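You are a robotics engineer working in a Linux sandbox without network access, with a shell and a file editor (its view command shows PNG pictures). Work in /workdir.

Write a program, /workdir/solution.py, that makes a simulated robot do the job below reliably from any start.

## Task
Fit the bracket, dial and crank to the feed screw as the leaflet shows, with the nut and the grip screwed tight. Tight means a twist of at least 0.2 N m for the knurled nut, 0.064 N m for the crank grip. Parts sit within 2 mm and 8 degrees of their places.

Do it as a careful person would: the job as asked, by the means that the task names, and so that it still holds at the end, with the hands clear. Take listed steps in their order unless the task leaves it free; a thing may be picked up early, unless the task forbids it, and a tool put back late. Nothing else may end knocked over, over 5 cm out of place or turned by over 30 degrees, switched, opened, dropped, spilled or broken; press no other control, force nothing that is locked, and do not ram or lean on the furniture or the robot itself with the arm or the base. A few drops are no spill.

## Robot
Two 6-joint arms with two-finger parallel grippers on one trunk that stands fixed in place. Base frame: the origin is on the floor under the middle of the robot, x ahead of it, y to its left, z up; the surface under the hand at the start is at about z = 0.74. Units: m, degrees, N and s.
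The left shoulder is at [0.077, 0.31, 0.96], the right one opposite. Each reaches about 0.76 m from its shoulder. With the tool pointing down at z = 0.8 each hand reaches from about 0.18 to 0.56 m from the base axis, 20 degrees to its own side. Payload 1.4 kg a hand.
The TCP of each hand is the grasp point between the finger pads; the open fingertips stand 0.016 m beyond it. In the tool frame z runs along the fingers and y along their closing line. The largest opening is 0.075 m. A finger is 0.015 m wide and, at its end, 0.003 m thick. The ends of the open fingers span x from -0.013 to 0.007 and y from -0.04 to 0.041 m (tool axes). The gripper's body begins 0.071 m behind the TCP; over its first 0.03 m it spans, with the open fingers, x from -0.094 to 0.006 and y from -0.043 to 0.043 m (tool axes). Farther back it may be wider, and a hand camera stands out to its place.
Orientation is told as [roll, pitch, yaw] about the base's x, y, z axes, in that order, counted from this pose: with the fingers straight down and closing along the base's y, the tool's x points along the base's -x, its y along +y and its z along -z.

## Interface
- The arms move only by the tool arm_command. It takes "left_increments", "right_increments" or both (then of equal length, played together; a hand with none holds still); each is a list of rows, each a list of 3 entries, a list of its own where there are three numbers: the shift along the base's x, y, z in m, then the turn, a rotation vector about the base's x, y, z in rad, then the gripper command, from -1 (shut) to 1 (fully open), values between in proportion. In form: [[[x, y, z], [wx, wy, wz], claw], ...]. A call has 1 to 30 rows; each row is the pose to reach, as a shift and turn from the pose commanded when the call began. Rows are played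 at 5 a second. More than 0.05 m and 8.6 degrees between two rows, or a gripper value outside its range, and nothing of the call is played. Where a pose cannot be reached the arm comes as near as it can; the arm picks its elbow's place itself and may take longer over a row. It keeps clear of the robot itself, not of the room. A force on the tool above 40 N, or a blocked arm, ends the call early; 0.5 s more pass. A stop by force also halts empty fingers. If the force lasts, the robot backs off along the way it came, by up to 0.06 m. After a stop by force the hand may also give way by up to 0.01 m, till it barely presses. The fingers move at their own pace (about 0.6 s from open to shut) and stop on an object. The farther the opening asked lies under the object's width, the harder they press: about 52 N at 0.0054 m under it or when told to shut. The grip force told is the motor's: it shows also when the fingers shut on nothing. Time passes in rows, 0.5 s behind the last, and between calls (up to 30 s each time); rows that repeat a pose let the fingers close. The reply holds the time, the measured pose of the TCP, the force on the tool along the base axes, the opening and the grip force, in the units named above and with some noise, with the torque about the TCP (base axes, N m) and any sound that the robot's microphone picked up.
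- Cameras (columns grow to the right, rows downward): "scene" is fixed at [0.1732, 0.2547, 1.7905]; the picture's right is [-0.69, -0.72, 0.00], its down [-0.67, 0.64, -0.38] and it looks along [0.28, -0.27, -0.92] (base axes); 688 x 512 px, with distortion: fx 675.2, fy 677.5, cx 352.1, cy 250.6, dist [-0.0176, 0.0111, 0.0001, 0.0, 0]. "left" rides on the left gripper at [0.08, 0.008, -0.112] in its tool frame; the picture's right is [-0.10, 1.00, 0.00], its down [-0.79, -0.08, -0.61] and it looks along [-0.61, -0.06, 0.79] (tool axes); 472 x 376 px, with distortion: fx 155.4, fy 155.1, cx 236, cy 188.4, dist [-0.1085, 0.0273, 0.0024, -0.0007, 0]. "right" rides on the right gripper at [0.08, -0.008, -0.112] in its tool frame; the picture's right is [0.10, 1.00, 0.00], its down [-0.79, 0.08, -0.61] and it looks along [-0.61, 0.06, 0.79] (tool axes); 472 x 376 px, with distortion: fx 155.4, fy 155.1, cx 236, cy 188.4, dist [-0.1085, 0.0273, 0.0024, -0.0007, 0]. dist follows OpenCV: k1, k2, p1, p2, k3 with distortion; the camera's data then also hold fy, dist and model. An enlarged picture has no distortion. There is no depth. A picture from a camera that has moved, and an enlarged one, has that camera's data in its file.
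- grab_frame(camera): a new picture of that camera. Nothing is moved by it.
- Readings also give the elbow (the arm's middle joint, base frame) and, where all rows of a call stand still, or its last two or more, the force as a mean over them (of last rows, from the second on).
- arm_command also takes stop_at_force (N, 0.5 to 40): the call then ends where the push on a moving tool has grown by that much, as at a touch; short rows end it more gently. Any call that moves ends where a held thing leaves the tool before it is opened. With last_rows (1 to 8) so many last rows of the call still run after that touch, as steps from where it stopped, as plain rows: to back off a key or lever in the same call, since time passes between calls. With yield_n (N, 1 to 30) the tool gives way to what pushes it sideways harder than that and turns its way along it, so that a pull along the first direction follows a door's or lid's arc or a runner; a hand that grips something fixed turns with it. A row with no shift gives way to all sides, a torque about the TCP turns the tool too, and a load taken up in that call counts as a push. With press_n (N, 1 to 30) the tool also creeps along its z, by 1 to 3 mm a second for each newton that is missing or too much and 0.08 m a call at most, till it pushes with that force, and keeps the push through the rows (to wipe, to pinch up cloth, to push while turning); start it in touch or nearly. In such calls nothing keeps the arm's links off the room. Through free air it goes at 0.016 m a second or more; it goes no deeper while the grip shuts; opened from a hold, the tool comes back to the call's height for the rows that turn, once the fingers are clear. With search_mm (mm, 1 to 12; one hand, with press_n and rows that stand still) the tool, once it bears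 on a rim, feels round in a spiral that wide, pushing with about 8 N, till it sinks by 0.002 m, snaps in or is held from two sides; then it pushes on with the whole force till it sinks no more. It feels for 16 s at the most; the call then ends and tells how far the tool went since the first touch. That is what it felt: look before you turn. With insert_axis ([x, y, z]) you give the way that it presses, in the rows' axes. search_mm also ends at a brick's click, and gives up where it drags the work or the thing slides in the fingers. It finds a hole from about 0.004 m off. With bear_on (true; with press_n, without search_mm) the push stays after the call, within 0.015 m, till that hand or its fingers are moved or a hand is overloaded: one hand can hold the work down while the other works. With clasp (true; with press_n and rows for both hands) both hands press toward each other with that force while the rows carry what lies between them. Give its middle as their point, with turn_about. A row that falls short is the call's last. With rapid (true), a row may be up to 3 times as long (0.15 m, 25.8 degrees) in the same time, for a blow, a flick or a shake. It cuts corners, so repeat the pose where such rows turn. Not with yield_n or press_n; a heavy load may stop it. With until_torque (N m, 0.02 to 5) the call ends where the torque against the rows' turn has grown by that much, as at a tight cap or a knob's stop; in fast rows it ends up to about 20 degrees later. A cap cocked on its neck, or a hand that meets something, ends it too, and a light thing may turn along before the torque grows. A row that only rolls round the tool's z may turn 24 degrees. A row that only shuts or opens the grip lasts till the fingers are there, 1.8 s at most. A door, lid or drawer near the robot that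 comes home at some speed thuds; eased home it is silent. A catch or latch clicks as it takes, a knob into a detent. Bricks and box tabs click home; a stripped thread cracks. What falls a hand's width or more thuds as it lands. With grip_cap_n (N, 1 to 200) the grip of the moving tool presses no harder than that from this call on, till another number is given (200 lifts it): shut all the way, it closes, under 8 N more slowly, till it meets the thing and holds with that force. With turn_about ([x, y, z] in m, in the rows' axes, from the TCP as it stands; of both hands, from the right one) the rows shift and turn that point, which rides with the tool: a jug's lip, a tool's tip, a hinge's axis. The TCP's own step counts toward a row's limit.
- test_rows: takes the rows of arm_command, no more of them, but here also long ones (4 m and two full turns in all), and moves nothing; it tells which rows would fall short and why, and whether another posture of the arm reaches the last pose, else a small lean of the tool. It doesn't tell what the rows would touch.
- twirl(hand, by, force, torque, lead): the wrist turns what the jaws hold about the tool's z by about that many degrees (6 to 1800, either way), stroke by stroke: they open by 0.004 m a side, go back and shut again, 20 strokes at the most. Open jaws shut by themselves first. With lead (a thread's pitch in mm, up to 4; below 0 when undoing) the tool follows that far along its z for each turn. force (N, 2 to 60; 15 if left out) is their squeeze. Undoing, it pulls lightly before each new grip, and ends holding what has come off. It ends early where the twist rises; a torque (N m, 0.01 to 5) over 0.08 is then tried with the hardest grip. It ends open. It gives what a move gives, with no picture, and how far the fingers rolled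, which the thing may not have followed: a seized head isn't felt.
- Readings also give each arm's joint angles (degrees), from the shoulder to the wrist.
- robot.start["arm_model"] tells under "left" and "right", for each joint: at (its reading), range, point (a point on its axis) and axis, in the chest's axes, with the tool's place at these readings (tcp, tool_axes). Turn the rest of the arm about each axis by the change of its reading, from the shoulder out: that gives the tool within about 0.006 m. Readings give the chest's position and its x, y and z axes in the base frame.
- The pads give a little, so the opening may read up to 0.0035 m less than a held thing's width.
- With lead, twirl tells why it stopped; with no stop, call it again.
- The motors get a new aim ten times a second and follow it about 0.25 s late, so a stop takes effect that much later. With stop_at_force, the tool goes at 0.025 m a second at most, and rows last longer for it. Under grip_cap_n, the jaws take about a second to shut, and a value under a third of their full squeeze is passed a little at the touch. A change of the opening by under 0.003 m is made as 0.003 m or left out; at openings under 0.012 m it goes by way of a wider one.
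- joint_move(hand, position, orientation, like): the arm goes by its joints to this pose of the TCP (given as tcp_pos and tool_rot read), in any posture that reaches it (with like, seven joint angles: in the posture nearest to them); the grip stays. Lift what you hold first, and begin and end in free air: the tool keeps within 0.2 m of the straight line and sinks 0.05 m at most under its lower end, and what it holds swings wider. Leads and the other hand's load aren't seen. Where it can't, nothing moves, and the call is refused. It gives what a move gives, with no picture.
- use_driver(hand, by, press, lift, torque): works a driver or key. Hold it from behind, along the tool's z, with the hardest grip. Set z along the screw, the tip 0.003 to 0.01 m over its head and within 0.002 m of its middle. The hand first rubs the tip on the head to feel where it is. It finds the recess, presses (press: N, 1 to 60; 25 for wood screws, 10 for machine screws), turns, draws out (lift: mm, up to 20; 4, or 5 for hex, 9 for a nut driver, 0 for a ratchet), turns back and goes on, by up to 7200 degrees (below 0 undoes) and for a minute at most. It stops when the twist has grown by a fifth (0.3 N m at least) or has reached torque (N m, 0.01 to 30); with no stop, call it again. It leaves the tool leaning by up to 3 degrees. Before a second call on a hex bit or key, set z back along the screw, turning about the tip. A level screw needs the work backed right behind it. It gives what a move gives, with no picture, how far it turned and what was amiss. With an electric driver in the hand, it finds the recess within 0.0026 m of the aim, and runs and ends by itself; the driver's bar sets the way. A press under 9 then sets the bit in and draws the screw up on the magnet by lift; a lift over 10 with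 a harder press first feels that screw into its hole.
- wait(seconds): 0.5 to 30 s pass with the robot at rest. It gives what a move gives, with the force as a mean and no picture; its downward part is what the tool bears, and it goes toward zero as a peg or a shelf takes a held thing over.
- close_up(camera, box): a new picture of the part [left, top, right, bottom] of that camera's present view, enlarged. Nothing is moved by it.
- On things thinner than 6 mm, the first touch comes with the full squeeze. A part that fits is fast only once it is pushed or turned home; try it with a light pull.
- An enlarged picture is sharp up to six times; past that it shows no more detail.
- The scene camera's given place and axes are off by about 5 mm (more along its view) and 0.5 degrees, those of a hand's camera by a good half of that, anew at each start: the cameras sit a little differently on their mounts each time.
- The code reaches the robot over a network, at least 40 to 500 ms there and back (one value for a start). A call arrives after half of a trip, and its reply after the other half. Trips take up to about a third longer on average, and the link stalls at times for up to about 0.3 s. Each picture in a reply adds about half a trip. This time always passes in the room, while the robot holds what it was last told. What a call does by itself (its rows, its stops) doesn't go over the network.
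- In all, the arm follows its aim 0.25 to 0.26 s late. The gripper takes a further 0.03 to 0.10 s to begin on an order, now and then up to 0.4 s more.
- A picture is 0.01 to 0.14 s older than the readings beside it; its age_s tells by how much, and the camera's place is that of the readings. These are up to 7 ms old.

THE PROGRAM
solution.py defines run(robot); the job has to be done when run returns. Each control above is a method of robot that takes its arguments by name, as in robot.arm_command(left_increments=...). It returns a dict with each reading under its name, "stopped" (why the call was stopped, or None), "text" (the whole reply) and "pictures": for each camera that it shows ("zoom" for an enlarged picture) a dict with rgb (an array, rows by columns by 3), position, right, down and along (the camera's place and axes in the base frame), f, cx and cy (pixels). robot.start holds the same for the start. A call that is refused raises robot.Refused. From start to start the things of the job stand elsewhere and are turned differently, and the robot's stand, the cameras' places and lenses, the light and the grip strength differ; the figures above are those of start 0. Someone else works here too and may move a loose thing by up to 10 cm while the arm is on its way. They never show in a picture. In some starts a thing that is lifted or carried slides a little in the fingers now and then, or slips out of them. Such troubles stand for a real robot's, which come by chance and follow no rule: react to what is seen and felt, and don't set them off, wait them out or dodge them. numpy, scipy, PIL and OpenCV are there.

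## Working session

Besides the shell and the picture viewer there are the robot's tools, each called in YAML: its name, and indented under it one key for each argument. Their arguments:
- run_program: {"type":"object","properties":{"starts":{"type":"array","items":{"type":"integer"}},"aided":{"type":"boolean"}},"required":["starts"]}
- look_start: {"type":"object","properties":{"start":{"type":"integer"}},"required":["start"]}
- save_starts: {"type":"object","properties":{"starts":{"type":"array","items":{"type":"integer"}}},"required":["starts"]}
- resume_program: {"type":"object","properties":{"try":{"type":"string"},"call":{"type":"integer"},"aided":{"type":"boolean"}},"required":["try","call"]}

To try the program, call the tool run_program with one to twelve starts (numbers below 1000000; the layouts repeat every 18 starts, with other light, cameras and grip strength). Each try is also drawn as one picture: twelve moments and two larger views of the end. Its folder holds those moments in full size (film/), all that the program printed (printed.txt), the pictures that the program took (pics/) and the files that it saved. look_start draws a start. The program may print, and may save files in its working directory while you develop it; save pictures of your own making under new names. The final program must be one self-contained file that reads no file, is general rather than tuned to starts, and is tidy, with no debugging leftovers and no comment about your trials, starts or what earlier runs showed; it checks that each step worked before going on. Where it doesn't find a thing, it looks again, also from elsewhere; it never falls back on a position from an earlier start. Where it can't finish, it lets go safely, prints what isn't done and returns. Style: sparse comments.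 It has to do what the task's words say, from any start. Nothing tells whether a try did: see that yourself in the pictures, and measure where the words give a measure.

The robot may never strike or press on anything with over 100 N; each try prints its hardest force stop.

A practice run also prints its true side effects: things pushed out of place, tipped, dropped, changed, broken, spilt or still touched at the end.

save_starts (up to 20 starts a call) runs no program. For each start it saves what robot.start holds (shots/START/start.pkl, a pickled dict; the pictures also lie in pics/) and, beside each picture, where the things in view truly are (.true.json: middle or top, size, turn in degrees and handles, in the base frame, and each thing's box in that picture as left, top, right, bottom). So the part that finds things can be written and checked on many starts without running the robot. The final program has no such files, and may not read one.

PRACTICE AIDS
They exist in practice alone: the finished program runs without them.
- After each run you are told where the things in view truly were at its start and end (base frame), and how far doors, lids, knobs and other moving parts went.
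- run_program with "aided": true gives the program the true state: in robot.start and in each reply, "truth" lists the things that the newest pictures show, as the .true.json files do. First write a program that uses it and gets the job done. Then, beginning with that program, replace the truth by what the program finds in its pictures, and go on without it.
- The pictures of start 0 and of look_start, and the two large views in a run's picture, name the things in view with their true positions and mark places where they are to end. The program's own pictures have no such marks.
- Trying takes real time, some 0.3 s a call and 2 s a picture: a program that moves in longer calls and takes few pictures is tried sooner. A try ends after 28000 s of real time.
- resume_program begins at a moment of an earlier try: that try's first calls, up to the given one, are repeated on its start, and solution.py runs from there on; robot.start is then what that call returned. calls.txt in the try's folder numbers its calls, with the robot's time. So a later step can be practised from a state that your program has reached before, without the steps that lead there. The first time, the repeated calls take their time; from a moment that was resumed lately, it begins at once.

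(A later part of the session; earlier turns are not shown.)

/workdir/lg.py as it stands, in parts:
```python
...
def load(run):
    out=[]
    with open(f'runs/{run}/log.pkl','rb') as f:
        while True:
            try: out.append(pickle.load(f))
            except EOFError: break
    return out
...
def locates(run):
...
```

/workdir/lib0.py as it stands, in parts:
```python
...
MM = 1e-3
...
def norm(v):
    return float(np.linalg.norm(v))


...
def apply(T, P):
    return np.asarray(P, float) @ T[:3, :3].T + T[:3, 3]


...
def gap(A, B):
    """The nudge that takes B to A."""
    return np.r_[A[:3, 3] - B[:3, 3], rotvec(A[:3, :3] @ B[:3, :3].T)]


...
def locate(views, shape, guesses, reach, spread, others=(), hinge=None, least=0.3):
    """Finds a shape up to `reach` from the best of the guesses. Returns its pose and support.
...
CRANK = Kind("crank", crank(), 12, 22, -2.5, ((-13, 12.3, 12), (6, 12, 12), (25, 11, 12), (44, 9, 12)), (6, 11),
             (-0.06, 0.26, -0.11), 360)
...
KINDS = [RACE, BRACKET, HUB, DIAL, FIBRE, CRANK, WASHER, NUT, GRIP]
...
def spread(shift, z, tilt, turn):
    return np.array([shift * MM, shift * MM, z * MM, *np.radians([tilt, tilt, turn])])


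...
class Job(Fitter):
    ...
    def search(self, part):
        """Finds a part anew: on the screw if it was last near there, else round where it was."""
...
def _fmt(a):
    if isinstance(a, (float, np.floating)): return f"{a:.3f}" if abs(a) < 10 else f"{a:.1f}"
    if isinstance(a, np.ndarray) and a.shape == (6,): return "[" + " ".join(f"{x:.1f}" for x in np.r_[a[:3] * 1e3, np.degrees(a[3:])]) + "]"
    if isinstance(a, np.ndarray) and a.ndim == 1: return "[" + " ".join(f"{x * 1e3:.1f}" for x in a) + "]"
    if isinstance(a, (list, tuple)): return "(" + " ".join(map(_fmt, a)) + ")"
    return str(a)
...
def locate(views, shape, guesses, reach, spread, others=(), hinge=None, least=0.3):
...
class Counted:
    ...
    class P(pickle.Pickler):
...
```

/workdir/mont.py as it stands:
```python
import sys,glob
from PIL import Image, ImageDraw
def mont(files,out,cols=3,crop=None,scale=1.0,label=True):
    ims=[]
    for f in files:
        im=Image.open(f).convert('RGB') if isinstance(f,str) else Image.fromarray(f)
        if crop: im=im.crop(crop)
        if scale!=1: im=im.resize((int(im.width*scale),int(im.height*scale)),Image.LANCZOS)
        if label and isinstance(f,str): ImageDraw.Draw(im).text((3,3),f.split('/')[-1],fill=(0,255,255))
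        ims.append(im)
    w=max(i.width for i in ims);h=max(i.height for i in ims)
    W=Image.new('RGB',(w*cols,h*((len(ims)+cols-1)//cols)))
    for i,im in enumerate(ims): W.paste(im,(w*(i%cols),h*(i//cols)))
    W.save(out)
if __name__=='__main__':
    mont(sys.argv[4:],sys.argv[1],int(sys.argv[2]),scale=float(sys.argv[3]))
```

```bash
cd /workdir && sed -n '/twists/,$p' runs/044_start113/notes.txt | awk '/twists/{n++} n>=2' | grep -v "glide\|sight\|travel" | cut -c1-135 | head -48
```

```text
57s twists (0.221 0.269 0.290 0.245)
57s look right 0.738 [1.2 -0.6 -0.8 -0.0 -0.0 0.0] #309
57s held 0.784 [-0.5 -0.2 -0.6 0.0 0.0 0.0] at [-6.4 -44.7 153.0] 0.142 #310
58s held 0.823 [0.1 0.1 0.4 -0.1 0.1 -0.0] at [-6.2 -44.6 153.5] 0.172 #311
58s   first, seated, cocked 0.549 0.238 0.689
58s inspect crank 0.609 [-1.2 0.1 1.3 -3.2 -3.3 -104.7] #312
58s    TRUE crank arm [-2.0 -13.0 158.0] foot/top [152.0 164.0] tilt 0 yaw -96.0
58s centre 0.016 [12.5 -1.9 -0.0]
58s    TRUE crank grip [-5.0 -44.0 183.0] foot/top [154.0 212.0] tilt 0 yaw -51.0
58s    YAWS acket 86.0 k arm -96.0 d nut 38.0 screw -90.0
58s   first, seated, cocked 0.208 0.282 0.848
58s inspect crank 0.768 [3.4 -1.2 2.7 -12.7 -4.2 -102.6] #313
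58s    TRUE crank arm [-2.0 -13.0 158.0] foot/top [152.0 164.0] tilt 0 yaw -95.0
58s centre 0.020 [6.0 -0.9 -0.0]
58s    TRUE crank grip [-4.0 -44.0 183.0] foot/top [154.0 212.0] tilt 0 yaw -50.0
58s    YAWS acket 86.0 k arm -95.0 d nut 39.0 screw -90.0
59s   first, seated, cocked 0.522 0.469 0.724
59s inspect crank 0.644 [-0.8 -0.1 1.5 -6.0 -11.1 -101.8] #314
59s    TRUE crank arm [-1.0 -13.0 158.0] foot/top [152.0 164.0] tilt 0 yaw -94.0
59s centre 0.024 [10.2 -1.8 -0.0]
59s    TRUE crank grip [-3.0 -44.0 183.0] foot/top [154.0 212.0] tilt 0 yaw -49.0
59s    YAWS acket 87.0 k arm -94.0 d nut 40.0 screw -90.0
59s inspect crank 0.762 [-1.0 -0.0 2.6 -5.2 -10.2 -100.7] #315
59s    TRUE crank arm [-1.0 -13.0 158.0] foot/top [152.0 164.0] tilt 0 yaw -92.0
59s centre 0.028 [9.5 -1.5 -0.0]
59s    TRUE crank grip [-2.0 -44.0 183.0] foot/top [154.0 212.0] tilt 0 yaw -47.0
59s    YAWS acket 88.0 k arm -92.0 d nut 42.0 screw -90.0
59s inspect crank 0.821 [-1.2 0.0 2.9 -5.3 -11.1 -100.9] #316
59s    TRUE crank arm [-1.0 -13.0 158.0] foot/top [152.0 164.0] tilt 0 yaw -91.0
59s centre 0.032 [10.0 -1.7 -0.0]
59s    TRUE crank grip [-1.0 -44.0 183.0] foot/top [154.0 212.0] tilt 0 yaw -46.0
59s    YAWS acket 89.0 k arm -91.0 d nut 44.0 screw -90.0
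60s   first, seated, cocked 0.565 0.158 0.603
60s inspect crank 0.565 [1.4 -0.7 3.1 -5.5 -12.0 -106.2] #317
60s    TRUE crank arm [-0.0 -13.0 158.0] foot/top [152.0 164.0] tilt 0 yaw -89.0
60s centre 0.032 [11.4 -2.2 -0.0]
60s    TRUE crank grip [-0.0 -44.0 183.0] foot/top [154.0 212.0] tilt 0 yaw -44.0
60s    YAWS acket 89.0 k arm -89.0 d nut 46.0 screw -90.0
60s   first, seated, cocked 0.648 0.306 0.664
60s inspect crank 0.648 [-1.6 0.0 2.9 -4.3 -10.6 -99.6] #318
60s    TRUE crank arm [-0.0 -13.0 158.0] foot/top [152.0 164.0] tilt 0 yaw -88.0
60s centre 0.032 [9.4 -1.4 -0.0]
60s    TRUE crank grip [1.0 -44.0 183.0] foot/top [154.0 212.0] tilt 0 yaw -43.0
60s    YAWS acket 90.0 k arm -88.0 d nut 47.0 screw -90.0
60s inspect crank 0.758 [-2.1 0.1 3.2 -4.7 -10.7 -98.4] #319
60s    TRUE crank arm [-0.0 -13.0 158.0] foot/top [152.0 164.0] tilt 0 yaw -87.0
60s centre 0.032 [9.0 -1.3 -0.0]
60s    TRUE crank grip [2.0 -43.0 183.0] foot/top [154.0 212.0] tilt 0 yaw -42.0
```

```bash
cd /workdir && python mont.py /tmp/m.png 3 0.75 runs/044_start113/dbg/{229,242,311,312,315,318}.jpg; cat > t41.py <<'E'
exec(open('lg.py').read())
L=load('044_start113')
for r in L:
    if r[0]=='play' and r[1] in (228,229,242):
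        _,cnt,fn,side,before,reads,hold,first,cmd,read,t,F,M,w,load_=r
        print(cnt,fn,side,len(reads),first,f"t {t:.1f} dt {t-before[2]:.1f} w {w*1e3:.1f}",_fmt(gap(cmd,read)),np.round(F,1))
E
python t41.py
```

```text
228 steer left 1 None t 956.8 dt 1.3 w 45.8 [1.3 -4.1 -0.1 -0.2 0.6 -1.0] [-1.7  1.7 -0.1]
228 jaws left 1 0 t 958.0 dt 1.2 w 24.4 [-0.0 -2.8 -0.4 0.4 0.8 -0.9] [-3.9  4.4  0.8]
228 swing left 10 None t 960.8 dt 2.8 w 24.4 [0.2 -4.4 3.5 0.2 0.5 -1.7] [ 5.5 -4.3  0.2]
228 swing left 10 None t 963.6 dt 2.8 w 24.4 [-2.9 -3.0 -1.5 1.2 1.2 -1.8] [-4.8  0.8 -0.1]
228 swing left 10 None t 966.5 dt 2.9 w 24.4 [-3.0 -2.7 -1.3 0.8 0.6 -2.1] [-4.9  0.3  0.6]
228 jaws left 1 0.046 t 967.7 dt 1.2 w 45.5 [0.1 -4.1 -0.1 0.7 -0.3 -1.7] [-7.5  1.3 -0.9]
228 swing left 24 None t 973.4 dt 5.7 w 45.5 [-1.0 -0.3 -1.0 0.6 0.9 -0.1] [-5.7  6.6 -1.3]
229 steer left 1 None t 974.7 dt 1.3 w 45.5 [2.2 -3.5 4.7 -0.4 0.2 -0.9] [ 5.1 -4.5  0.2]
229 jaws left 1 0 t 980.5 dt 5.8 w 34.6 [2.4 -6.6 3.5 -1.6 0.4 -1.1] [ 1.8 -1.8 -1. ]
229 jaws left 1 0.0486 t 981.7 dt 1.2 w 48.6 [1.9 -5.4 3.7 -0.9 0.5 -1.2] [-0.9  1.1 -0.7]
229 follow left 5 None t 983.4 dt 1.7 w 48.6 [-1.4 -0.7 1.3 0.6 0.9 -0.5] [-3.3  3.5 -2.3]
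229 jaws left 1 0.04 t 984.7 dt 1.3 w 40.6 [-1.4 -2.3 1.7 0.4 0.7 -0.5] [-3.5  3.1 -2.5]
229 follow left 1 None t 985.9 dt 1.2 w 40.6 [0.2 -3.8 -2.0 0.3 1.6 -1.5] [-0.8  0.8  2. ]
242 steer left 1 None t 1121.3 dt 1.3 w 45.5 [0.9 -4.5 4.9 -0.0 0.3 -1.1] [ 6.3 -5.  -0.5]
242 jaws left 1 0 t 1127.1 dt 5.8 w 35.4 [1.6 -5.5 4.5 -0.8 0.1 -1.0] [ 4.1 -1.7 -0.6]
242 jaws left 1 0.0494 t 1128.4 dt 1.3 w 49.4 [1.4 -5.1 3.9 -0.8 0.2 -1.0] [-1.9  3.  -1.5]
242 follow left 5 None t 1130.0 dt 1.6 w 49.4 [-0.7 -0.5 4.2 0.7 0.6 -0.3] [ 5.7 -4.3  0.9]
```

View /tmp/m.png

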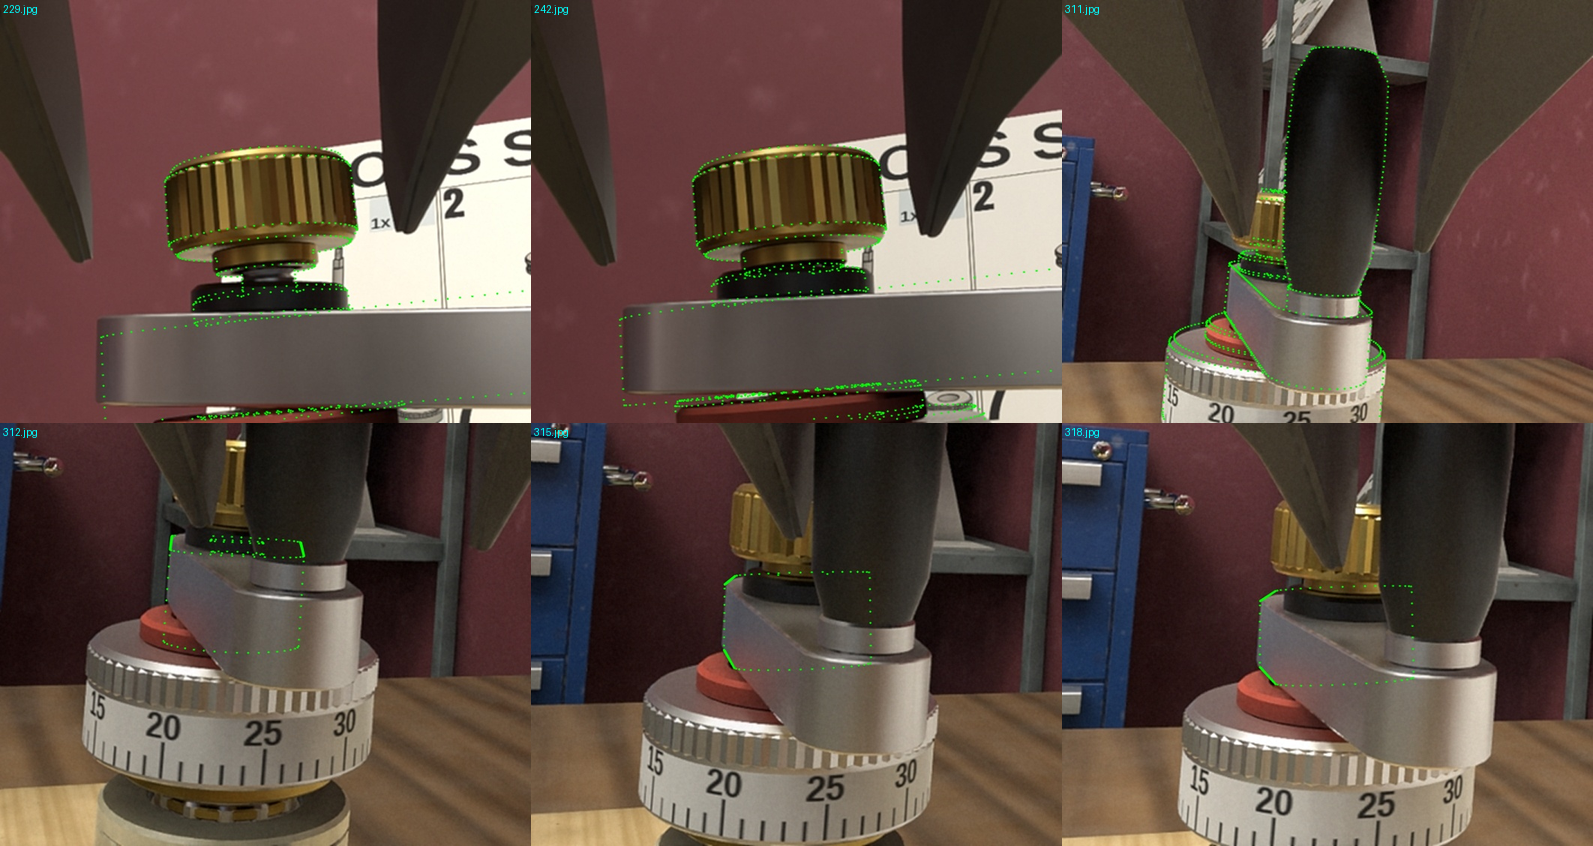

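```bash
cd /workdir && cat > t41.py <<'E'
import sys
exec(open('lg.py').read())
for run in sys.argv[1:]:
  L=load(run); P=[r for r in L if r[0]=='play']
  rows=[]
  for i,r in enumerate(P):
    _,cnt,fn,side,before,reads,hold,first,cmd,read,t,F,M,w,load_=r
    if fn=='steer' and P[i-1][2]=='swing' and P[i+1][2]=='jaws':
        n=P[i+1]
        rows.append(f"{cnt} cmd {_fmt(gap(cmd,before[0])[:3])} read {_fmt(gap(read,before[1])[:3])} z {read[2,3]*1e3-755:.1f} close {_fmt(gap(n[9],read)[:3])} w {n[13]*1e3:.1f}")
  print(run); print("\n".join(rows[:14]))
E
python t41.py 044_start113 044_start118; grep strokes runs/044_start11[38]/notes.txt
```

```text
044_start113
217 cmd [0.2 -2.5 -1.7] read [-1.4 0.4 -4.5] z 177.2 close [0.9 -1.5 -0.1] w 24.7
218 cmd [0.3 -2.0 -2.4] read [-2.3 1.9 -6.0] z 175.7 close [2.5 -2.0 0.8] w 24.7
219 cmd [0.5 -1.9 -2.0] read [-0.9 0.8 -2.8] z 178.1 close [1.5 -1.0 0.4] w 24.7
220 cmd [-0.2 -1.6 -2.1] read [-0.2 -0.4 -0.8] z 179.9 close [0.8 1.3 -0.1] w 24.4
221 cmd [0.8 -1.8 -2.4] read [-0.9 1.3 -6.3] z 174.4 close [1.0 -1.7 0.4] w 24.7
222 cmd [0.2 -1.7 -1.4] read [-0.8 1.3 -5.0] z 174.4 close [0.8 -1.3 0.2] w 25.0
223 cmd [0.4 -1.4 -1.6] read [-0.7 1.7 -2.8] z 176.3 close [0.7 -0.7 -0.3] w 24.7
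224 cmd [0.2 -1.8 -1.6] read [-1.9 1.5 -4.1] z 174.6 close [2.2 -1.7 0.5] w 24.7
225 cmd [-0.2 -1.5 -1.8] read [-2.0 1.1 -3.7] z 174.7 close [1.0 -1.6 0.3] w 24.7
226 cmd [-0.1 -2.2 -2.6] read [-1.7 1.0 -5.0] z 174.1 close [1.2 -1.4 0.5] w 24.7
227 cmd [-0.2 -1.8 -1.9] read [-2.9 1.9 -6.4] z 171.7 close [1.3 -1.7 -0.2] w 24.7
228 cmd [0.5 -2.0 -2.4] read [-1.0 0.9 -4.0] z 174.2 close [1.3 -1.3 0.3] w 24.4
229 cmd [0.1 -1.3 -1.6] read [-3.1 2.1 -7.3] z 169.7 close [-0.2 3.1 1.2] w 34.6
236 cmd [0.7 -3.3 -1.9] read [-0.2 -0.8 -2.4] z 175.6 close [1.1 -1.3 0.2] w 24.4
044_start118
266 cmd [-0.4 -0.8 -4.2] read [-5.3 -1.0 -10.4] z 187.5 close [2.2 -0.4 0.4] w 24.8
267 cmd [0.4 -0.5 -3.2] read [-3.5 -0.2 -7.8] z 188.3 close [2.0 -0.6 0.5] w 24.5
268 cmd [-0.8 -0.7 -3.3] read [-5.2 -0.1 -9.2] z 186.4 close [1.3 -0.4 0.4] w 24.8
269 cmd [-0.6 -0.9 -2.6] read [-4.5 -1.0 -7.9] z 186.6 close [0.7 -0.2 -0.3] w 24.8
270 cmd [-0.4 -0.8 -2.8] read [-3.9 -1.3 -8.2] z 186.1 close [1.2 0.0 0.3] w 24.8
271 cmd [-0.1 -0.5 -2.8] read [-4.1 0.0 -8.4] z 185.7 close [1.5 -0.6 0.0] w 24.8
272 cmd [-0.5 -0.3 -3.1] read [-4.9 -0.1 -8.2] z 185.9 close [1.5 -0.3 0.2] w 24.8
273 cmd [-0.4 -0.2 -2.5] read [-5.1 0.3 -8.2] z 184.7 close [1.6 -0.8 0.5] w 24.8
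274 cmd [0.3 0.1 -2.3] read [-3.0 0.2 -5.3] z 187.1 close [1.6 -0.1 0.2] w 24.8
275 cmd [0.0 -0.6 -3.1] read [-3.7 -0.9 -8.0] z 184.7 close [1.1 0.1 0.0] w 24.8
276 cmd [-0.5 -0.3 -1.9] read [-5.0 -0.2 -6.9] z 184.3 close [1.6 -0.3 0.0] w 24.8
277 cmd [0.1 -0.0 -2.1] read [-2.3 0.6 -3.7] z 187.2 close [1.3 -0.2 -0.6] w 24.8
278 cmd [-0.8 -0.3 -2.9] read [-5.5 -0.4 -8.8] z 182.7 close [1.2 -0.1 0.3] w 24.8
279 cmd [-0.4 -0.2 -2.5] read [-4.1 0.0 -7.5] z 183.3 close [1.1 -0.2 -0.1] w 24.8
runs/044_start113/notes.txt:41s strokes left 65.0 20.0 -75.0
runs/044_start113/notes.txt:45s strokes left 65.0 20.0 -75.0
runs/044_start113/notes.txt:47s strokes left 65.0 20.0 -75.0
runs/044_start113/notes.txt:53s strokes right 55.0 75.0 -20.0
runs/044_start118/notes.txt:49s strokes right 55.0 75.0 -30.0
runs/044_start118/notes.txt:57s strokes right 45.0 70.0 -35.0
```

```bash
cd /workdir && for r in 044_start117 044_start118 044_start113; do echo $r; sed -n '/CHECKPOINT p8_0/,/CHECKPOINT p9_0/p' runs/$r/notes.txt | grep "piece\|TRUE kn\|twists" | tail -22 | awk '/piece/{printf "p%s %s  ", $3, $5; next} /TRUE/{print "-> foot", $8, "yaw", $NF; next} {print}'; grep "YAWS" runs/$r/notes.txt | cut -c1-90 | sed -n '1p;$p'; done; for r in runs/042* runs/043*; do echo $r; grep "YAWS\|miss\|pushed" $r/notes.txt | cut -c1-100| head -20; done
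```

```text
044_start117
p4 0.030  -> foot foot/top yaw -35.0
p1 0.018  p2 0.023  p3 0.008  p4 0.094  -> foot foot/top yaw -170.0
p1 0.063  p2 0.052  p3 0.097  p4 0.164  -> foot foot/top yaw 56.0
p1 0.210  -> foot foot/top yaw 25.0
p1 0.328  -> foot foot/top yaw -4.000
p1 0.305  -> foot foot/top yaw -23.0
p1 0.300  -> foot foot/top yaw -23.0
-> foot foot/top yaw -23.0
43s twists (0.210 0.328 0.305 0.300)
45s    YAWS acket -95.0 k arm -97.0 d nut -23.0 screw -91.0
53s    YAWS acket -90.0 k arm -89.0 d nut -15.0 screw -90.0
044_start118
p1 0.022  p2 0.066  p3 -0.019  -> foot foot/top yaw -87.0
p1 0.196  -> foot foot/top yaw -126.0
p1 0.198  -> foot foot/top yaw -164.0
p1 0.054  p2 0.014  p3 0.014  -> foot foot/top yaw 91.0
p1 0.388  -> foot foot/top yaw 57.0
p1 0.298  -> foot foot/top yaw 28.0
p1 0.325  -> foot foot/top yaw -6.000
p1 0.338  -> foot foot/top yaw -38.0
-> foot foot/top yaw -38.0
54s twists (0.388 0.298 0.325 0.338)
56s    YAWS acket 90.0 k arm -97.0 d nut -37.0 screw -91.0
63s    YAWS acket 95.0 k arm -91.0 d nut -30.0 screw -90.0
044_start113
-> foot foot/top yaw 1.000
p1 0.005  p2 0.014  p3 0.066  -> foot foot/top yaw -94.0
p1 0.008  p2 0.080  p3 0.151  -> foot foot/top yaw 172.0
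p1 0.105  p2 0.218  -> foot foot/top yaw 110.0
p1 0.313  -> foot foot/top yaw 80.0
p1 0.302  -> foot foot/top yaw 50.0
p1 0.392  -> foot foot/top yaw 35.0
p1 0.355  -> foot foot/top yaw 34.0
-> foot foot/top yaw 34.0
50s twists (0.313 0.302 0.392 0.355)
51s    YAWS acket 85.0 k arm -97.0 d nut 34.0 screw -91.0
61s    YAWS acket 92.0 k arm -85.0 d nut 51.0 screw -90.0
runs/042_start54
2s    YAWS acket 89.0 k arm -98.0 d nut 135.0 screw -91.0
2s    YAWS acket 89.0 k arm -98.0 d nut 135.0 screw -91.0
2s    YAWS acket 89.0 k arm -98.0 d nut 135.0 screw -91.0
3s    YAWS acket 89.0 k arm -98.0 d nut 135.0 screw -91.0
3s    YAWS acket 89.0 k arm -98.0 d nut 135.0 screw -91.0
3s    YAWS acket 89.0 k arm -98.0 d nut 135.0 screw -91.0
3s    YAWS acket 89.0 k arm -98.0 d nut 135.0 screw -91.0
3s    YAWS acket 89.0 k arm -97.0 d nut 135.0 screw -91.0
4s    YAWS acket 90.0 k arm -97.0 d nut 135.0 screw -91.0
4s    YAWS acket 90.0 k arm -97.0 d nut 136.0 screw -91.0
4s    YAWS acket 90.0 k arm -97.0 d nut 136.0 screw -91.0
5s    YAWS acket 90.0 k arm -97.0 d nut 136.0 screw -90.0
5s    YAWS acket 91.0 k arm -96.0 d nut 136.0 screw -90.0
runs/043_start54
1s    YAWS acket 89.0 k arm -98.0 d nut 135.0 screw -91.0
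1s miss [6.5 -0.3 -0.0] 0.010
1s pushed [-7.6 -2.2 0.9] [7.9 3.8 0.9 -0.2 -2.1 1.2] [8.6 -4.7 -0.9 0.2 2.1 -1.2]
2s    YAWS acket 91.0 k arm -96.0 d nut 136.0 screw -90.0
2s miss [4.7 -0.2 -0.0] 0.014
2s pushed [-9.1 -1.6 0.8] [10.6 2.4 1.0 -0.2 -2.8 1.3] [8.1 -3.2 -1.0 0.2 2.8 -1.3]
2s    YAWS acket 91.0 k arm -96.0 d nut 136.0 screw -90.0
2s miss [4.4 -0.2 -0.0] 0.018
2s pushed [-10.8 -1.5 0.3] [13.8 1.6 1.3 -0.4 -3.4 0.7] [8.5 -2.6 -1.3 0.4 3.4 -0.7]
2s    YAWS acket 91.0 k arm -95.0 d nut 137.0 screw -90.0
2s miss [3.4 -0.1 -0.0] 0.022
2s pushed [-12.7 -1.7 1.8] [16.8 1.4 2.1 -0.5 -4.0 0.6] [8.6 -2.4 -2.1 0.5 4.0 -0.6]
3s    YAWS acket 92.0 k arm -93.0 d nut 138.0 screw -90.0
3s miss [2.7 -0.0 -0.0] 0.026
3s pushed [-13.2 -2.2 2.0] [19.1 3.0 2.6 -0.4 -4.8 0.6] [9.6 -3.1 -2.6 0.4 4.8 -0.6]
3s    YAWS acket 93.0 k arm -91.0 d nut 139.0 screw -90.0
3s miss [0.7 0.0 -0.0] 0.030
```

```bash
cd /workdir && sed -n '/CHECKPOINT p1_0/,/CHECKPOINT p2_0/p' runs/044_start118/notes.txt | grep -v "sight\|  glide" | cut -c1-150 | head -75
```

```text
12s CHECKPOINT p1_0 call 104 t 123.2
12s PLAN bracket  right 6.738 pitch 45.0 73.5 70.6
12s travel left [290.0 430.0 1030.0] [121.5 121.4 140.7]
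12s travel right [383.6 -68.7 810.6] [29.4 7.6 7.6]
12s look right 0.562 [-0.6 2.0 -1.1 0.0 0.3 -0.2] #44
13s measure bracket 0 (0.791) [-179.2 21.2 -2.5] 32.2 95.9 #45
13s moved [0.4 0.6 -2.4 -0.4 -0.0 -0.4]
13s held 0.839 [0.3 0.7 0.7 -0.1 0.0 -0.1] at [-178.5 22.1 -1.6] 32.2 #46
13s width 43.6 24.2
13s held 0.842 [0.5 0.8 0.8 -0.0 0.1 -0.0] at [-181.4 21.1 27.1] 30.9 #47
13s grasp miss [-1.3 -0.2 0.6 0.5 -0.1 -0.5]
13s travel right [575.8 -88.2 980.9] [28.8 22.5 22.6]
13s look right 0.751 [-1.2 -1.3 -0.7 -0.2 0.2 0.1] #48
13s watch 89 1.570 0.977 0.272
13s travel left [453.3 -16.0 957.6] [141.4 101.8 101.8]
13s look left 0.645 [-2.0 0.1 -0.1 0.4 -0.2 -0.0] #49
13s held 0.764 [-0.7 -0.8 -0.3 0.0 0.0 0.0] at [-2.3 -5.7 196.6] 1.488 #50 #51
13s    TRUE screw bracket [-2.0 -6.0 207.0] foot/top [196.0 218.0] tilt 1 yaw 90.0
14s held 0.725 [0.2 -2.1 0.1 -0.0 0.0 0.0] at [2.6 -2.0 196.2] 1.142 #52 #53
14s    TRUE screw bracket [2.0 -2.0 206.0] foot/top [195.0 217.0] tilt 1 yaw 90.0
14s held 0.736 [-0.1 0.4 -0.3 -0.2 0.1 -0.0] at [1.7 0.2 196.9] 1.277 #54 #55
14s    TRUE screw bracket [2.0 0.0 207.0] foot/top [196.0 218.0] tilt 1 yaw 90.0
14s held 0.732 [-0.1 0.5 0.1 0.0 0.0 0.0] at [3.2 0.8 197.7] 1.244 #56 #57
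14s    TRUE screw bracket [3.0 1.0 208.0] foot/top [197.0 218.0] tilt 1 yaw 90.0
14s BLOCKED False 0.171 3.264
14s held 0.759 [0.3 0.9 -0.4 0.2 -0.0 0.0] at [3.1 1.2 197.9] 0.973 #58 #59
14s    TRUE screw bracket [3.0 1.0 208.0] foot/top [197.0 219.0] tilt 1 yaw 90.0
14s held 0.764 [-0.3 1.4 0.3 0.1 0.0 -0.0] at [2.5 1.5 198.5] 0.917 #60 #61
14s    TRUE screw bracket [2.0 1.0 209.0] foot/top [198.0 219.0] tilt 1 yaw 90.0
14s BLOCKED False 0.171 2.892
15s held 0.722 [-0.4 1.2 0.0 0.2 -0.1 0.0] at [1.8 1.5 200.3] 0.711 #62 #63
15s    TRUE screw bracket [1.0 0.0 210.0] foot/top [200.0 221.0] tilt 1 yaw 90.0
15s held 0.735 [0.3 -0.7 -0.2 0.0 0.0 0.0] at [2.4 0.4 201.2] 0.741 #64 #65
15s    TRUE screw bracket [2.0 -1.0 211.0] foot/top [200.0 222.0] tilt 1 yaw 90.0
15s BLOCKED False 0.171 2.441
15s held 0.794 [-0.2 -0.8 0.2 -0.0 0.0 0.0] at [2.7 0.2 202.7] 0.791 #66 #67
15s    TRUE screw bracket [2.0 -1.0 213.0] foot/top [202.0 224.0] tilt 1 yaw 90.0
15s held 0.768 [-0.7 -1.6 0.0 0.0 -0.0 0.0] at [3.4 -0.6 203.5] 0.780 #68 #69
15s    TRUE screw bracket [3.0 -1.0 213.0] foot/top [203.0 224.0] tilt 1 yaw 90.0
15s BLOCKED False 0.171 3.448
15s held 0.821 [0.7 -1.1 -0.2 -0.3 0.1 0.0] at [3.3 -0.4 205.9] 1.038 #70 #71
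15s    TRUE screw bracket [3.0 0.0 216.0] foot/top [205.0 227.0] tilt 1 yaw 90.0
16s held 0.770 [0.0 -0.2 0.2 0.0 0.0 -0.0] at [1.5 0.1 206.6] 0.959 #72 #73
16s    TRUE screw bracket [2.0 0.0 217.0] foot/top [206.0 228.0] tilt 1 yaw 90.0
16s BLOCKED False 0.171 1.478
16s held 0.759 [-0.4 0.8 -0.2 0.1 -0.0 0.0] at [3.3 0.6 207.7] 0.864 #74 #75
16s    TRUE screw bracket [3.0 1.0 218.0] foot/top [207.0 228.0] tilt 1 yaw 90.0
16s held 0.848 [-0.3 1.3 0.4 0.0 0.0 0.0] at [3.6 1.3 208.1] 0.897 #76 #77
16s    TRUE screw bracket [5.0 1.0 218.0] foot/top [208.0 229.0] tilt 1 yaw 90.0
16s BLOCKED False 0.171 3.855
16s TROUBLE Trouble the bracket won't go down
16s    TRUE screw bracket [5.0 1.0 218.0] foot/top [208.0 229.0] tilt 1 yaw 90.0
16s CHECKPOINT p1_1 call 176 t 191.1
16s travel left [290.0 430.0 1030.0] [113.7 113.7 140.7]
16s travel right [434.1 -122.1 800.3] [11.7 11.7 17.0]
16s look right 0.598 [-0.0 1.0 0.9 -0.1 -0.1 -0.2] #78
17s held 0.842 [1.4 -0.5 0.5 -0.1 0.1 0.0] at [-145.3 -37.1 16.0] 2.200 #79
17s measure bracket 0 (0.767) [-137.6 -33.3 0.0] 0.011 51.8 #80
17s    TRUE screw bracket [-139.0 -37.0 10.0] foot/top [0.0 20.0] tilt 0 yaw 50.0
17s PLAN bracket  right 11.7 pitch 45.0 21.8 60.6
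17s travel right [435.6 -118.6 815.4] [25.3 25.3 26.3]
17s look right 0.625 [1.2 -1.4 -1.1 0.2 0.2 0.3] #81
18s measure bracket 0 (0.820) [-138.4 -35.3 0.0] 0.004 50.6 #82
18s moved [-0.8 -2.0 0.0 0.0 -0.0 -1.2]
18s held 0.861 [0.8 -1.0 0.3 -0.0 0.1 0.0] at [-137.5 -36.3 0.1] 0.117 #83
18s STOPPED 207 stopped in row 1 (right hand): the force on the tool passed its limit at 40 N (the readings are from after the stop); the commanded po
18s width 43.9 6.800
18s held 0.889 [-0.0 1.6 0.4 -0.0 0.0 0.0] at [-141.4 -37.4 30.1] 1.358 #84
18s grasp miss [-1.4 0.1 0.6 0.2 -0.2 0.4]
18s travel right [574.7 -87.7 980.8] [36.5 22.6 22.6]
18s look right 0.691 [-1.1 0.4 -1.0 -0.0 0.1 0.1] #85
18s watch 89 1.582 0.994 0.272
18s travel left [453.3 -16.0 957.6] [140.4 98.2 98.7]
18s look left 0.616 [-1.3 -1.4 -0.1 -0.0 -0.1 -0.0] #86
18s held 0.734 [0.1 0.8 -6.2 0.1 -0.1 -0.0] at [-5.9 -3.0 188.1] 2.192 #87 #88
```

```bash
cd /workdir && sed -n '/CHECKPOINT p7_0/,/CHECKPOINT p8_0/p' runs/044_start109/notes.txt | grep -v "sight" | cut -c1-135 | sed -n '1,3p;14,62p'
```

```text
40s CHECKPOINT p7_0 call 536 t 785.2
40s PLAN black washer  left 11.6 pitch 45.0 -50.0 -39.9
40s travel right [290.0 -430.0 1030.0] [79.1 79.1 140.7]
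41s width 21.0 20.4
41s held 0.868 [1.6 0.9 0.4 -0.2 -0.2 0.0] at [-110.7 -176.3 41.1] 1.477 #202
41s grasp miss [0.4 -0.1 -0.9 0.5 0.7 0.8]
41s travel left [476.6 119.4 969.5] [38.2 17.3 17.3]
41s look left 0.704 [-0.4 -0.9 0.7 0.0 -0.0 -0.1] #203
41s watch 125 1.532 0.940 0.272
41s travel right [431.3 -6.3 957.2] [141.4 76.3 76.3]
41s look right 0.674 [0.4 -0.8 0.6 0.1 -0.0 0.0] #204
41s held 0.816 [0.6 -0.4 -0.9 0.1 0.1 -0.0] at [2.3 -0.7 199.0] 0.586 #205 #206
41s    TRUE black washer [2.0 0.0 201.0] foot/top [199.0 203.0] tilt 1 yaw -78.0
41s   glide 0.209 [-1.5 -0.0 0.3 0.3 0.1 -1.8] [-2.4 -0.9 2.3] [2.3 -2.0 1.0]
41s   glide 0.209 [-1.0 0.2 0.7 0.3 0.1 -1.7] [-2.9 -0.7 3.0] [3.6 -1.9 1.7]
41s   glide 0.205 [0.3 0.2 0.2 0.3 -0.1 -1.6] [-2.3 -0.7 3.4] [4.0 -1.8 0.5]
41s   glide 0.203 [-0.1 -0.2 -1.7 0.3 0.1 -1.7] [-2.5 -1.0 1.8] [2.2 -1.2 2.5]
41s   glide 0.202 [0.3 0.1 -0.6 0.4 0.1 -1.7] [-2.3 -0.8 1.3] [2.2 -0.5 0.9]
41s held 0.605 [-2.9 2.0 -0.1 0.8 1.0 -0.0] at [-3.5 2.5 187.7] 0.983 #207 #208
41s    TRUE black washer [-1.0 1.0 189.0] foot/top [187.0 191.0] tilt 0 yaw -78.0
41s   glide 0.200 [1.6 -1.3 1.5 0.1 -0.2 -1.5] [-2.2 -1.3 2.8] [3.3 -1.5 1.5]
42s   glide 0.201 [1.1 -0.3 0.8 0.2 -0.1 -1.3] [-1.8 -1.1 3.5] [-0.1 -0.2 -1.4]
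42s   glide 0.202 [-0.1 0.0 -0.9 0.3 0.2 -1.4] [-2.4 -1.0 2.5] [-3.0 -0.2 -2.7]
43s held 0.582 [7.8 -6.2 -2.0 0.7 0.9 -0.0] at [7.3 -6.0 185.8] 0.745 #209 #210
43s    TRUE black washer [2.0 -1.0 190.0] foot/top [187.0 192.0] tilt 2 yaw -78.0
43s   glide 0.204 [-3.8 0.2 -0.6 0.2 0.4 -1.8] [-4.3 -0.6 3.6] [-0.4 -0.4 -2.4]
43s   glide 0.205 [-2.1 -0.0 -2.0 0.2 0.6 -1.7] [-5.2 -0.8 1.6] [5.4 -1.4 -0.2]
43s   glide 0.203 [-0.1 -0.0 0.4 0.2 0.2 -1.7] [-4.7 -0.9 2.0] [4.3 -0.8 0.2]
45s held 0.554 [0.9 0.4 0.2 -2.1 -2.8 0.0] at [0.6 0.8 186.9] 3.809 #211 #212
45s    TRUE black washer [-5.0 6.0 190.0] foot/top [187.0 193.0] tilt 3 yaw -78.0
45s   glide 0.196 [0.5 -1.6 4.4 0.9 0.1 -1.6] [-3.4 -0.7 2.0] [3.3 -1.6 0.9]
45s   glide 0.200 [-0.9 0.5 1.0 1.1 0.4 -1.3] [-4.6 0.4 2.7] [-1.3 0.8 -2.3]
45s   glide 0.196 [1.2 -0.3 -0.0 0.9 0.1 -1.4] [-3.2 -0.0 2.6] [4.4 -1.9 1.3]
45s   glide 0.195 [-0.6 0.6 -3.0 1.1 0.8 -1.3] [-4.3 0.7 -0.3] [-1.9 1.0 0.8]
45s   glide 0.195 [-1.3 1.0 -2.4 1.0 1.1 -1.3] [-5.6 1.6 -2.8] [0.9 0.3 4.6]
45s   glide 0.192 [-5.1 1.8 -4.0 1.4 2.6 -1.5] [-10.5 3.0 -6.8] [1.1 1.1 7.0]
45s   glide 0.189 [-4.1 1.2 -0.5 1.9 3.2 -1.4] [-12.1 3.6 -7.7] [1.7 0.2 5.5]
45s   glide 0.189 [-4.1 0.9 -0.2 2.0 3.1 -1.3] [-12.1 4.2 -8.2] [-0.7 0.1 6.7]
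45s   glide 0.189 [-4.6 0.5 -0.1 2.0 3.3 -1.5] [-12.6 4.5 -8.1] [1.6 -0.4 6.2]
45s   glide 0.188 [-4.5 0.6 -0.0 2.0 3.2 -1.4] [-12.5 5.1 -8.0] [0.4 -1.2 6.7]
45s   glide 0.189 [-4.6 0.4 -0.2 2.1 3.3 -1.4] [-12.6 5.5 -8.2] [-1.2 0.2 3.8]
45s   glide 0.189 [-4.3 0.2 -0.3 2.2 3.2 -1.3] [-12.3 5.7 -8.3] [1.6 -1.5 5.0]
45s   glide 0.188 [-4.1 -0.0 -0.0 2.5 3.0 -1.2] [-12.1 5.9 -8.0] [1.2 -1.7 6.3]
46s held 0.443 [1.9 -4.4 -2.5 -0.0 -0.0 0.0] at [6.0 -4.5 170.3] 3.945 #213 #214
46s    TRUE black washer [-3.0 4.0 179.0] foot/top [165.0 192.0] tilt 53 yaw -96.0
46s   glide 0.190 [-4.4 1.4 -2.3 1.5 1.6 -1.3] [-7.7 2.9 -5.3] [2.1 -0.5 5.4]
46s   glide 0.189 [-3.0 1.6 -0.6 1.9 2.1 -1.1] [-9.3 4.1 -6.2] [3.6 -1.2 3.9]
46s   glide 0.189 [-3.0 1.3 -0.4 2.1 2.6 -1.1] [-11.0 4.9 -7.2] [3.1 -1.3 4.5]
46s   glide 0.189 [-3.5 0.4 -0.5 2.1 2.8 -1.2] [-11.5 5.1 -8.3] [2.5 -1.9 4.3]
46s   glide 0.189 [-3.8 -0.1 -0.3 2.2 2.9 -1.3] [-11.8 5.0 -8.3] [2.4 -1.7 5.9]
46s   glide 0.188 [-3.7 -0.0 -0.1 2.2 2.9 -1.3] [-11.7 5.3 -8.1] [1.5 -2.2 4.6]
46s   glide 0.188 [-3.7 -0.0 -0.1 2.2 2.8 -1.2] [-11.7 5.6 -8.1] [1.2 -1.7 5.5]
```

```bash
cd /workdir && python mont.py /tmp/m.png 4 0.6 runs/044_start109/dbg/{205,207,209,211,206,208,210,212}.jpg; sed -n '/CHECKPOINT p7_0/,/CHECKPOINT p8_0/p' runs/044_start109/notes.txt | grep  "sight" | cut -c1-60 | head -16
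```

```text
41s   sight 0.827 [0.1 -0.2 0.6]
41s   sight 0.745 [0.3 -0.3 0.1]
41s   sight 0.830 [-0.0 0.0 0.0]
41s   sight 0.750 [0.1 0.0 0.1]
41s   sight 0.662 [-0.2 -0.2 1.2]
41s   sight 0.709 [0.4 -0.3 0.2]
41s   sight 0.883 [0.0 0.0 0.0]
41s   sight 0.804 [0.1 0.1 0.2]
42s   sight 0.691 [-0.1 -0.4 1.0]
42s   sight 0.696 [0.5 -0.2 0.4]
42s   sight 0.947 [-0.0 -0.0 0.0]
42s   sight 0.826 [0.1 0.1 0.2]
43s   sight 0.708 [-0.8 -0.8 1.3]
43s   sight 0.699 [0.8 -0.3 0.4]
44s   sight 0.936 [0.0 -0.1 0.0]
44s   sight 0.804 [0.1 0.1 0.2]
```

View /tmp/m.png

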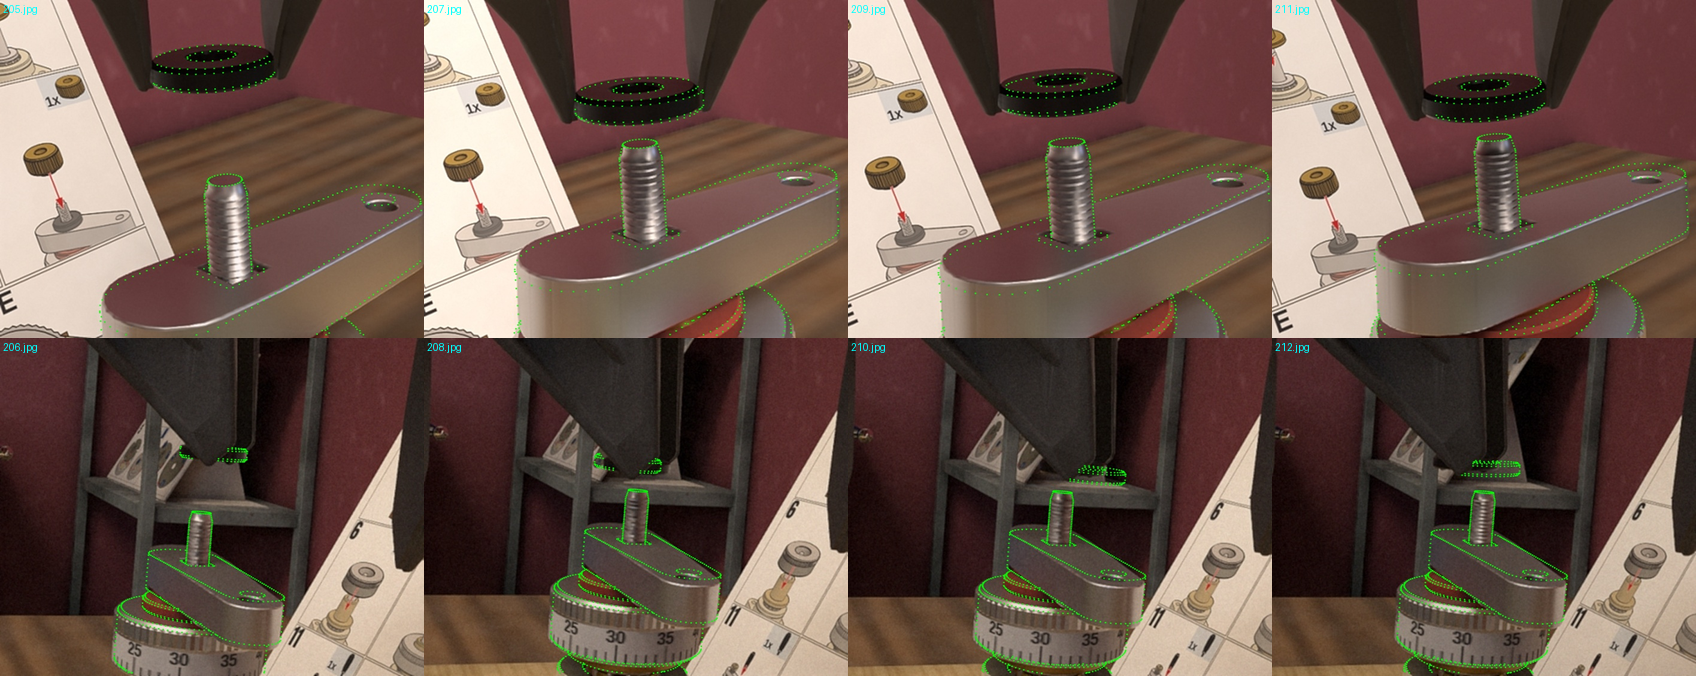

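```bash
cd /workdir && cat > t42.py <<'E'
import sys,re,glob,os
exec(open('lg.py').read())
def cases(run):
    lines=open(f'runs/{run}/notes.txt').read().splitlines()
    tr={}
    for i,l in enumerate(lines):
        m=re.search(r' held .*#(\d+) #(\d+)',l)
        if m:
            T=[]
            for l2 in lines[i+1:i+4]:
                t=re.search(r'TRUE (.*?) \[(.*?)\] foot/top \[(.*?)\] tilt (\d+)',l2)
                if not t: break
                T.append((np.array(t[2].split(),float),int(t[4])))
            if T: tr[int(m[1])-1]=max(T,key=lambda t:t[0][2])
    done=set()
    for d in locates(run):
        if d['fn']==['attempt','find_held','gauge'] and d['cnt'] in tr and d['cnt'] not in done:
            done.add(d['cnt']); d['true']=tr[d['cnt']]; d['run']=run
            yield d
if __name__=='__main__':
    runs=[os.path.basename(os.path.dirname(p)) for p in sorted(glob.glob('runs/*/log.pkl'))]
    for r in runs:
        try: print(r,len(list(cases(r))),end='; ')
        except Exception as e: print(r,'ERR',end='; ')
E
python t42.py
```

```text
006_start0 ERR; 007_start0 ERR; 008_start12 ERR; 008_start14 ERR; 008_start15 ERR; 008_start17 ERR; 008_start26 ERR; 008_start8 ERR; 009_start0 ERR; 009_start26 ERR; 010_start18 ERR; 010_start19 ERR; 010_start23 ERR; 010_start27 ERR; 010_start28 ERR; 010_start30 ERR; 010_start34 ERR; 010_start35 ERR; 011_start0 ERR; 032_start36 0; 032_start37 0; 033_start36 0; 033_start37 0; 034_start36 36; 034_start37 52; 034_start41 50; 034_start46 59; 035_start36 0; 035_start46 0; 036_start36 0; 036_start46 0; 037_start54 33; 037_start59 27; 038_start54 55; 038_start59 11; 039_start54 0; 039_start59 0; 040_start54 0; 040_start59 0; 041_start54 6; 042_start54 0; 043_start54 0; 044_start109 61; 044_start113 50; 044_start117 44; 044_start118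 61; 045_start113 0; 045_start118 0; 046_start113 0; 046_start118 0; 047_start113 0; 047_start118 0; 048_start109 7; 
```

```bash
cd /workdir && cat > t43.py <<'E'
import sys
exec(open('t42.py').read().split("if __name__")[0])
import pickle
RUNS="034_start36 034_start37 034_start41 034_start46 037_start54 037_start59 038_start54 038_start59 041_start54 044_start109 044_start113 044_start117 044_start118 048_start109".split()
KD={k.name:k for k in KINDS}
def err(d,T):
    k=KD[d['name']]; base=d['others'][0][1]
    mid=[13.3 if k is CRANK else 0,0,k.height/2]
    return (apply(T,np.array(mid)*MM)-base[:3,3])/MM-d['true'][0]
rows=[]
for r in RUNS:
    for d in cases(r):
        vs=d['views'](); k=KD[d['name']]; g=d['guesses'][0]
        if norm(d['true'][0][:2])>60 or d['true'][1]>12: continue
        kw=dict(others=d['others'],hinge=d['hinge'])
        both=locate(vs,k.shape,[g],0.006,d['spread'],**kw)
        own=locate(vs[:1],k.shape,[g],0.006,d['spread'],**kw)
        ref=locate(vs,k.shape,[own[0]],0,spread(1.5,1.5,.2,.2),**kw)
        ref2=locate(vs,k.shape,[own[0]],0.002,spread(1.5,1.5,.2,.2),**kw)
        rows.append(dict(run=r,cnt=d['cnt'],name=k.name,prior=err(d,g),**{n:(err(d,T),s) for n,(T,s) in dict(both=both,own=own,ref=ref,ref2=ref2).items()}))
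pickle.dump(rows,open('/tmp/rows.pkl','wb'))
E
time python t43.py; cat > t44.py <<'E'
import pickle,numpy as np
rows=pickle.load(open('/tmp/rows.pkl','rb'))
keys=[k for k in rows[0] if k not in('run','cnt','name','prior')]
for name in dict.fromkeys(r['name'] for r in rows):
    R=[r for r in rows if r['name']==name]
    s=f"{name[:12]:12} n={len(R):3} prior {np.sqrt(np.mean([(r['prior'][:2]**2).sum() for r in R])):.1f}"
    for k in keys:
        e=np.array([np.hypot(*r[k][0][:2]) for r in R])
        s+=f" | {k} med {np.median(e):.1f} >2:{(e>2).sum()} max {e.max():.1f}"
    print(s)
for r in rows:
    if np.hypot(*r['both'][0][:2])>2.2: print(r['run'],r['cnt'],r['name'],np.round(r['prior'],1),*(f"{k} {np.round(r[k][0],1)} {r[k][1]:.2f}" for k in keys))
E
python t44.py | cut -c1-220
```

```text
thrust race  n=101 prior 1.1 | both med 0.5 >2:0 max 1.8 | own med 0.6 >2:1 max 4.6 | ref med 0.5 >2:1 max 4.4 | ref2 med 0.5 >2:1 max 5.0
bracket      n= 73 prior 1.3 | both med 0.5 >2:0 max 1.9 | own med 0.8 >2:3 max 2.8 | ref med 0.6 >2:1 max 2.0 | ref2 med 0.5 >2:0 max 1.9
hub          n= 46 prior 0.9 | both med 0.5 >2:0 max 1.1 | own med 1.1 >2:2 max 2.1 | ref med 0.5 >2:0 max 2.0 | ref2 med 0.4 >2:0 max 0.9
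dial         n= 48 prior 1.0 | both med 0.5 >2:0 max 1.4 | own med 0.5 >2:1 max 2.0 | ref med 0.5 >2:0 max 1.8 | ref2 med 0.5 >2:0 max 1.3
fibre washer n= 47 prior 1.1 | both med 0.5 >2:0 max 1.6 | own med 0.8 >2:1 max 2.1 | ref med 0.6 >2:0 max 1.9 | ref2 med 0.5 >2:0 max 1.5
crank        n=103 prior 1.5 | both med 0.7 >2:4 max 3.4 | own med 0.9 >2:12 max 4.9 | ref med 0.7 >2:13 max 5.5 | ref2 med 0.7 >2:8 max 5.4
black washer n= 38 prior 1.5 | both med 0.6 >2:3 max 10.0 | own med 0.6 >2:1 max 5.7 | ref med 0.5 >2:1 max 5.2 | ref2 med 0.6 >2:1 max 5.2
nut          n= 36 prior 1.2 | both med 0.7 >2:1 max 2.0 | own med 1.2 >2:6 max 2.7 | ref med 1.1 >2:3 max 2.5 | ref2 med 0.8 >2:2 max 2.1
grip         n= 45 prior 1.9 | both med 1.2 >2:7 max 4.8 | own med 1.5 >2:13 max 4.8 | ref med 1.4 >2:10 max 4.8 | ref2 med 1.2 >2:7 max 4.9
034_start37 259 grip [-0.1 -0.   1.1] both [ 4.3 -1.  -1.4] 0.70 own [ 4.2 -1.3 -1.4] 0.76 ref [ 4.3 -1.  -1.4] 0.70 ref2 [ 4.3 -1.  -1.4] 0.70
034_start37 261 grip [ 4.4 -0.9 -2.8] both [ 4.7 -1.1 -1.3] 0.72 own [ 4.7 -1.  -1.4] 0.79 ref [ 4.7 -1.1 -1.3] 0.72 ref2 [ 4.8 -1.1 -0.7] 0.71
034_start37 265 grip [ 1.1 -2.  -0.6] both [ 4.5 -0.4 -0.4] 0.82 own [ 4.1 -1.7 -0.2] 0.73 ref [ 4.5 -0.5 -0.4] 0.82 ref2 [ 4.5 -0.4 -0.4] 0.82
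034_start37 267 grip [ 3.6 -0.6 -1.6] both [ 3.6 -0.9 -0.9] 0.74 own [ 3.3 -1.8 -0.9] 0.72 ref [ 3.6 -0.9 -0.9] 0.74 ref2 [ 3.6 -0.9 -0.9] 0.74
034_start41 154 crank [-2.8  0.6 -2.1] both [-3.4 -0.2 -0.6] 0.61 own [-1.8  0.8 -1.4] 0.90 ref [-2.1  0.6 -1.2] 0.68 ref2 [-2.2  0.6 -1.2] 0.67
034_start46 179 crank [ 0.8 -3.9 -1.6] both [ 0.7 -2.7  1. ] 0.54 own [ 0.7 -3.3  0.8] 0.69 ref [ 0.7 -3.6  1. ] 0.55 ref2 [ 0.8 -3.8  0.1] 0.54
034_start46 181 crank [ 0.6 -3.1  0.8] both [ 0.9 -2.3 -1. ] 0.66 own [ 0.7 -1.9  0.1] 0.76 ref [ 0.8 -2.3 -1. ] 0.66 ref2 [ 0.8 -2.3 -1. ] 0.65
038_start54 253 grip [ 0.9 -0.1  1. ] both [ 2.1 -0.7 -0. ] 0.79 own [2.4 0.2 0.1] 0.81 ref [ 2.1 -0.7 -0.1] 0.80 ref2 [ 2.1 -0.7 -0. ] 0.80
044_start109 206 black washer [ 0.5 -0.6  0.8] both [-2.4  1.8  0.9] 0.66 own [ 0.3 -0.3  0.3] 0.90 ref [ 0.2 -0.3  0.3] 0.83 ref2 [ 0.2 -0.3  0.3] 0.83
044_start109 208 black washer [-2.4  1.2 -0.2] both [-5.4  4.2 -0.1] 0.39 own [-1.5  1.2 -0. ] 0.88 ref [-0.3  0.2 -0.3] 0.79 ref2 [-0.2  0.2 -0.3] 0.78
044_start109 210 black washer [ 4.7 -5.6 -1.3] both [ 8. -6. -3.] 0.43 own [ 4.2 -3.9 -0.8] 0.81 ref [ 3.8 -3.6 -0.8] 0.60 ref2 [ 3.8 -3.6 -0.8] 0.58
real	1m25.104s
user	1m24.354s
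sys	0m0.923s
```

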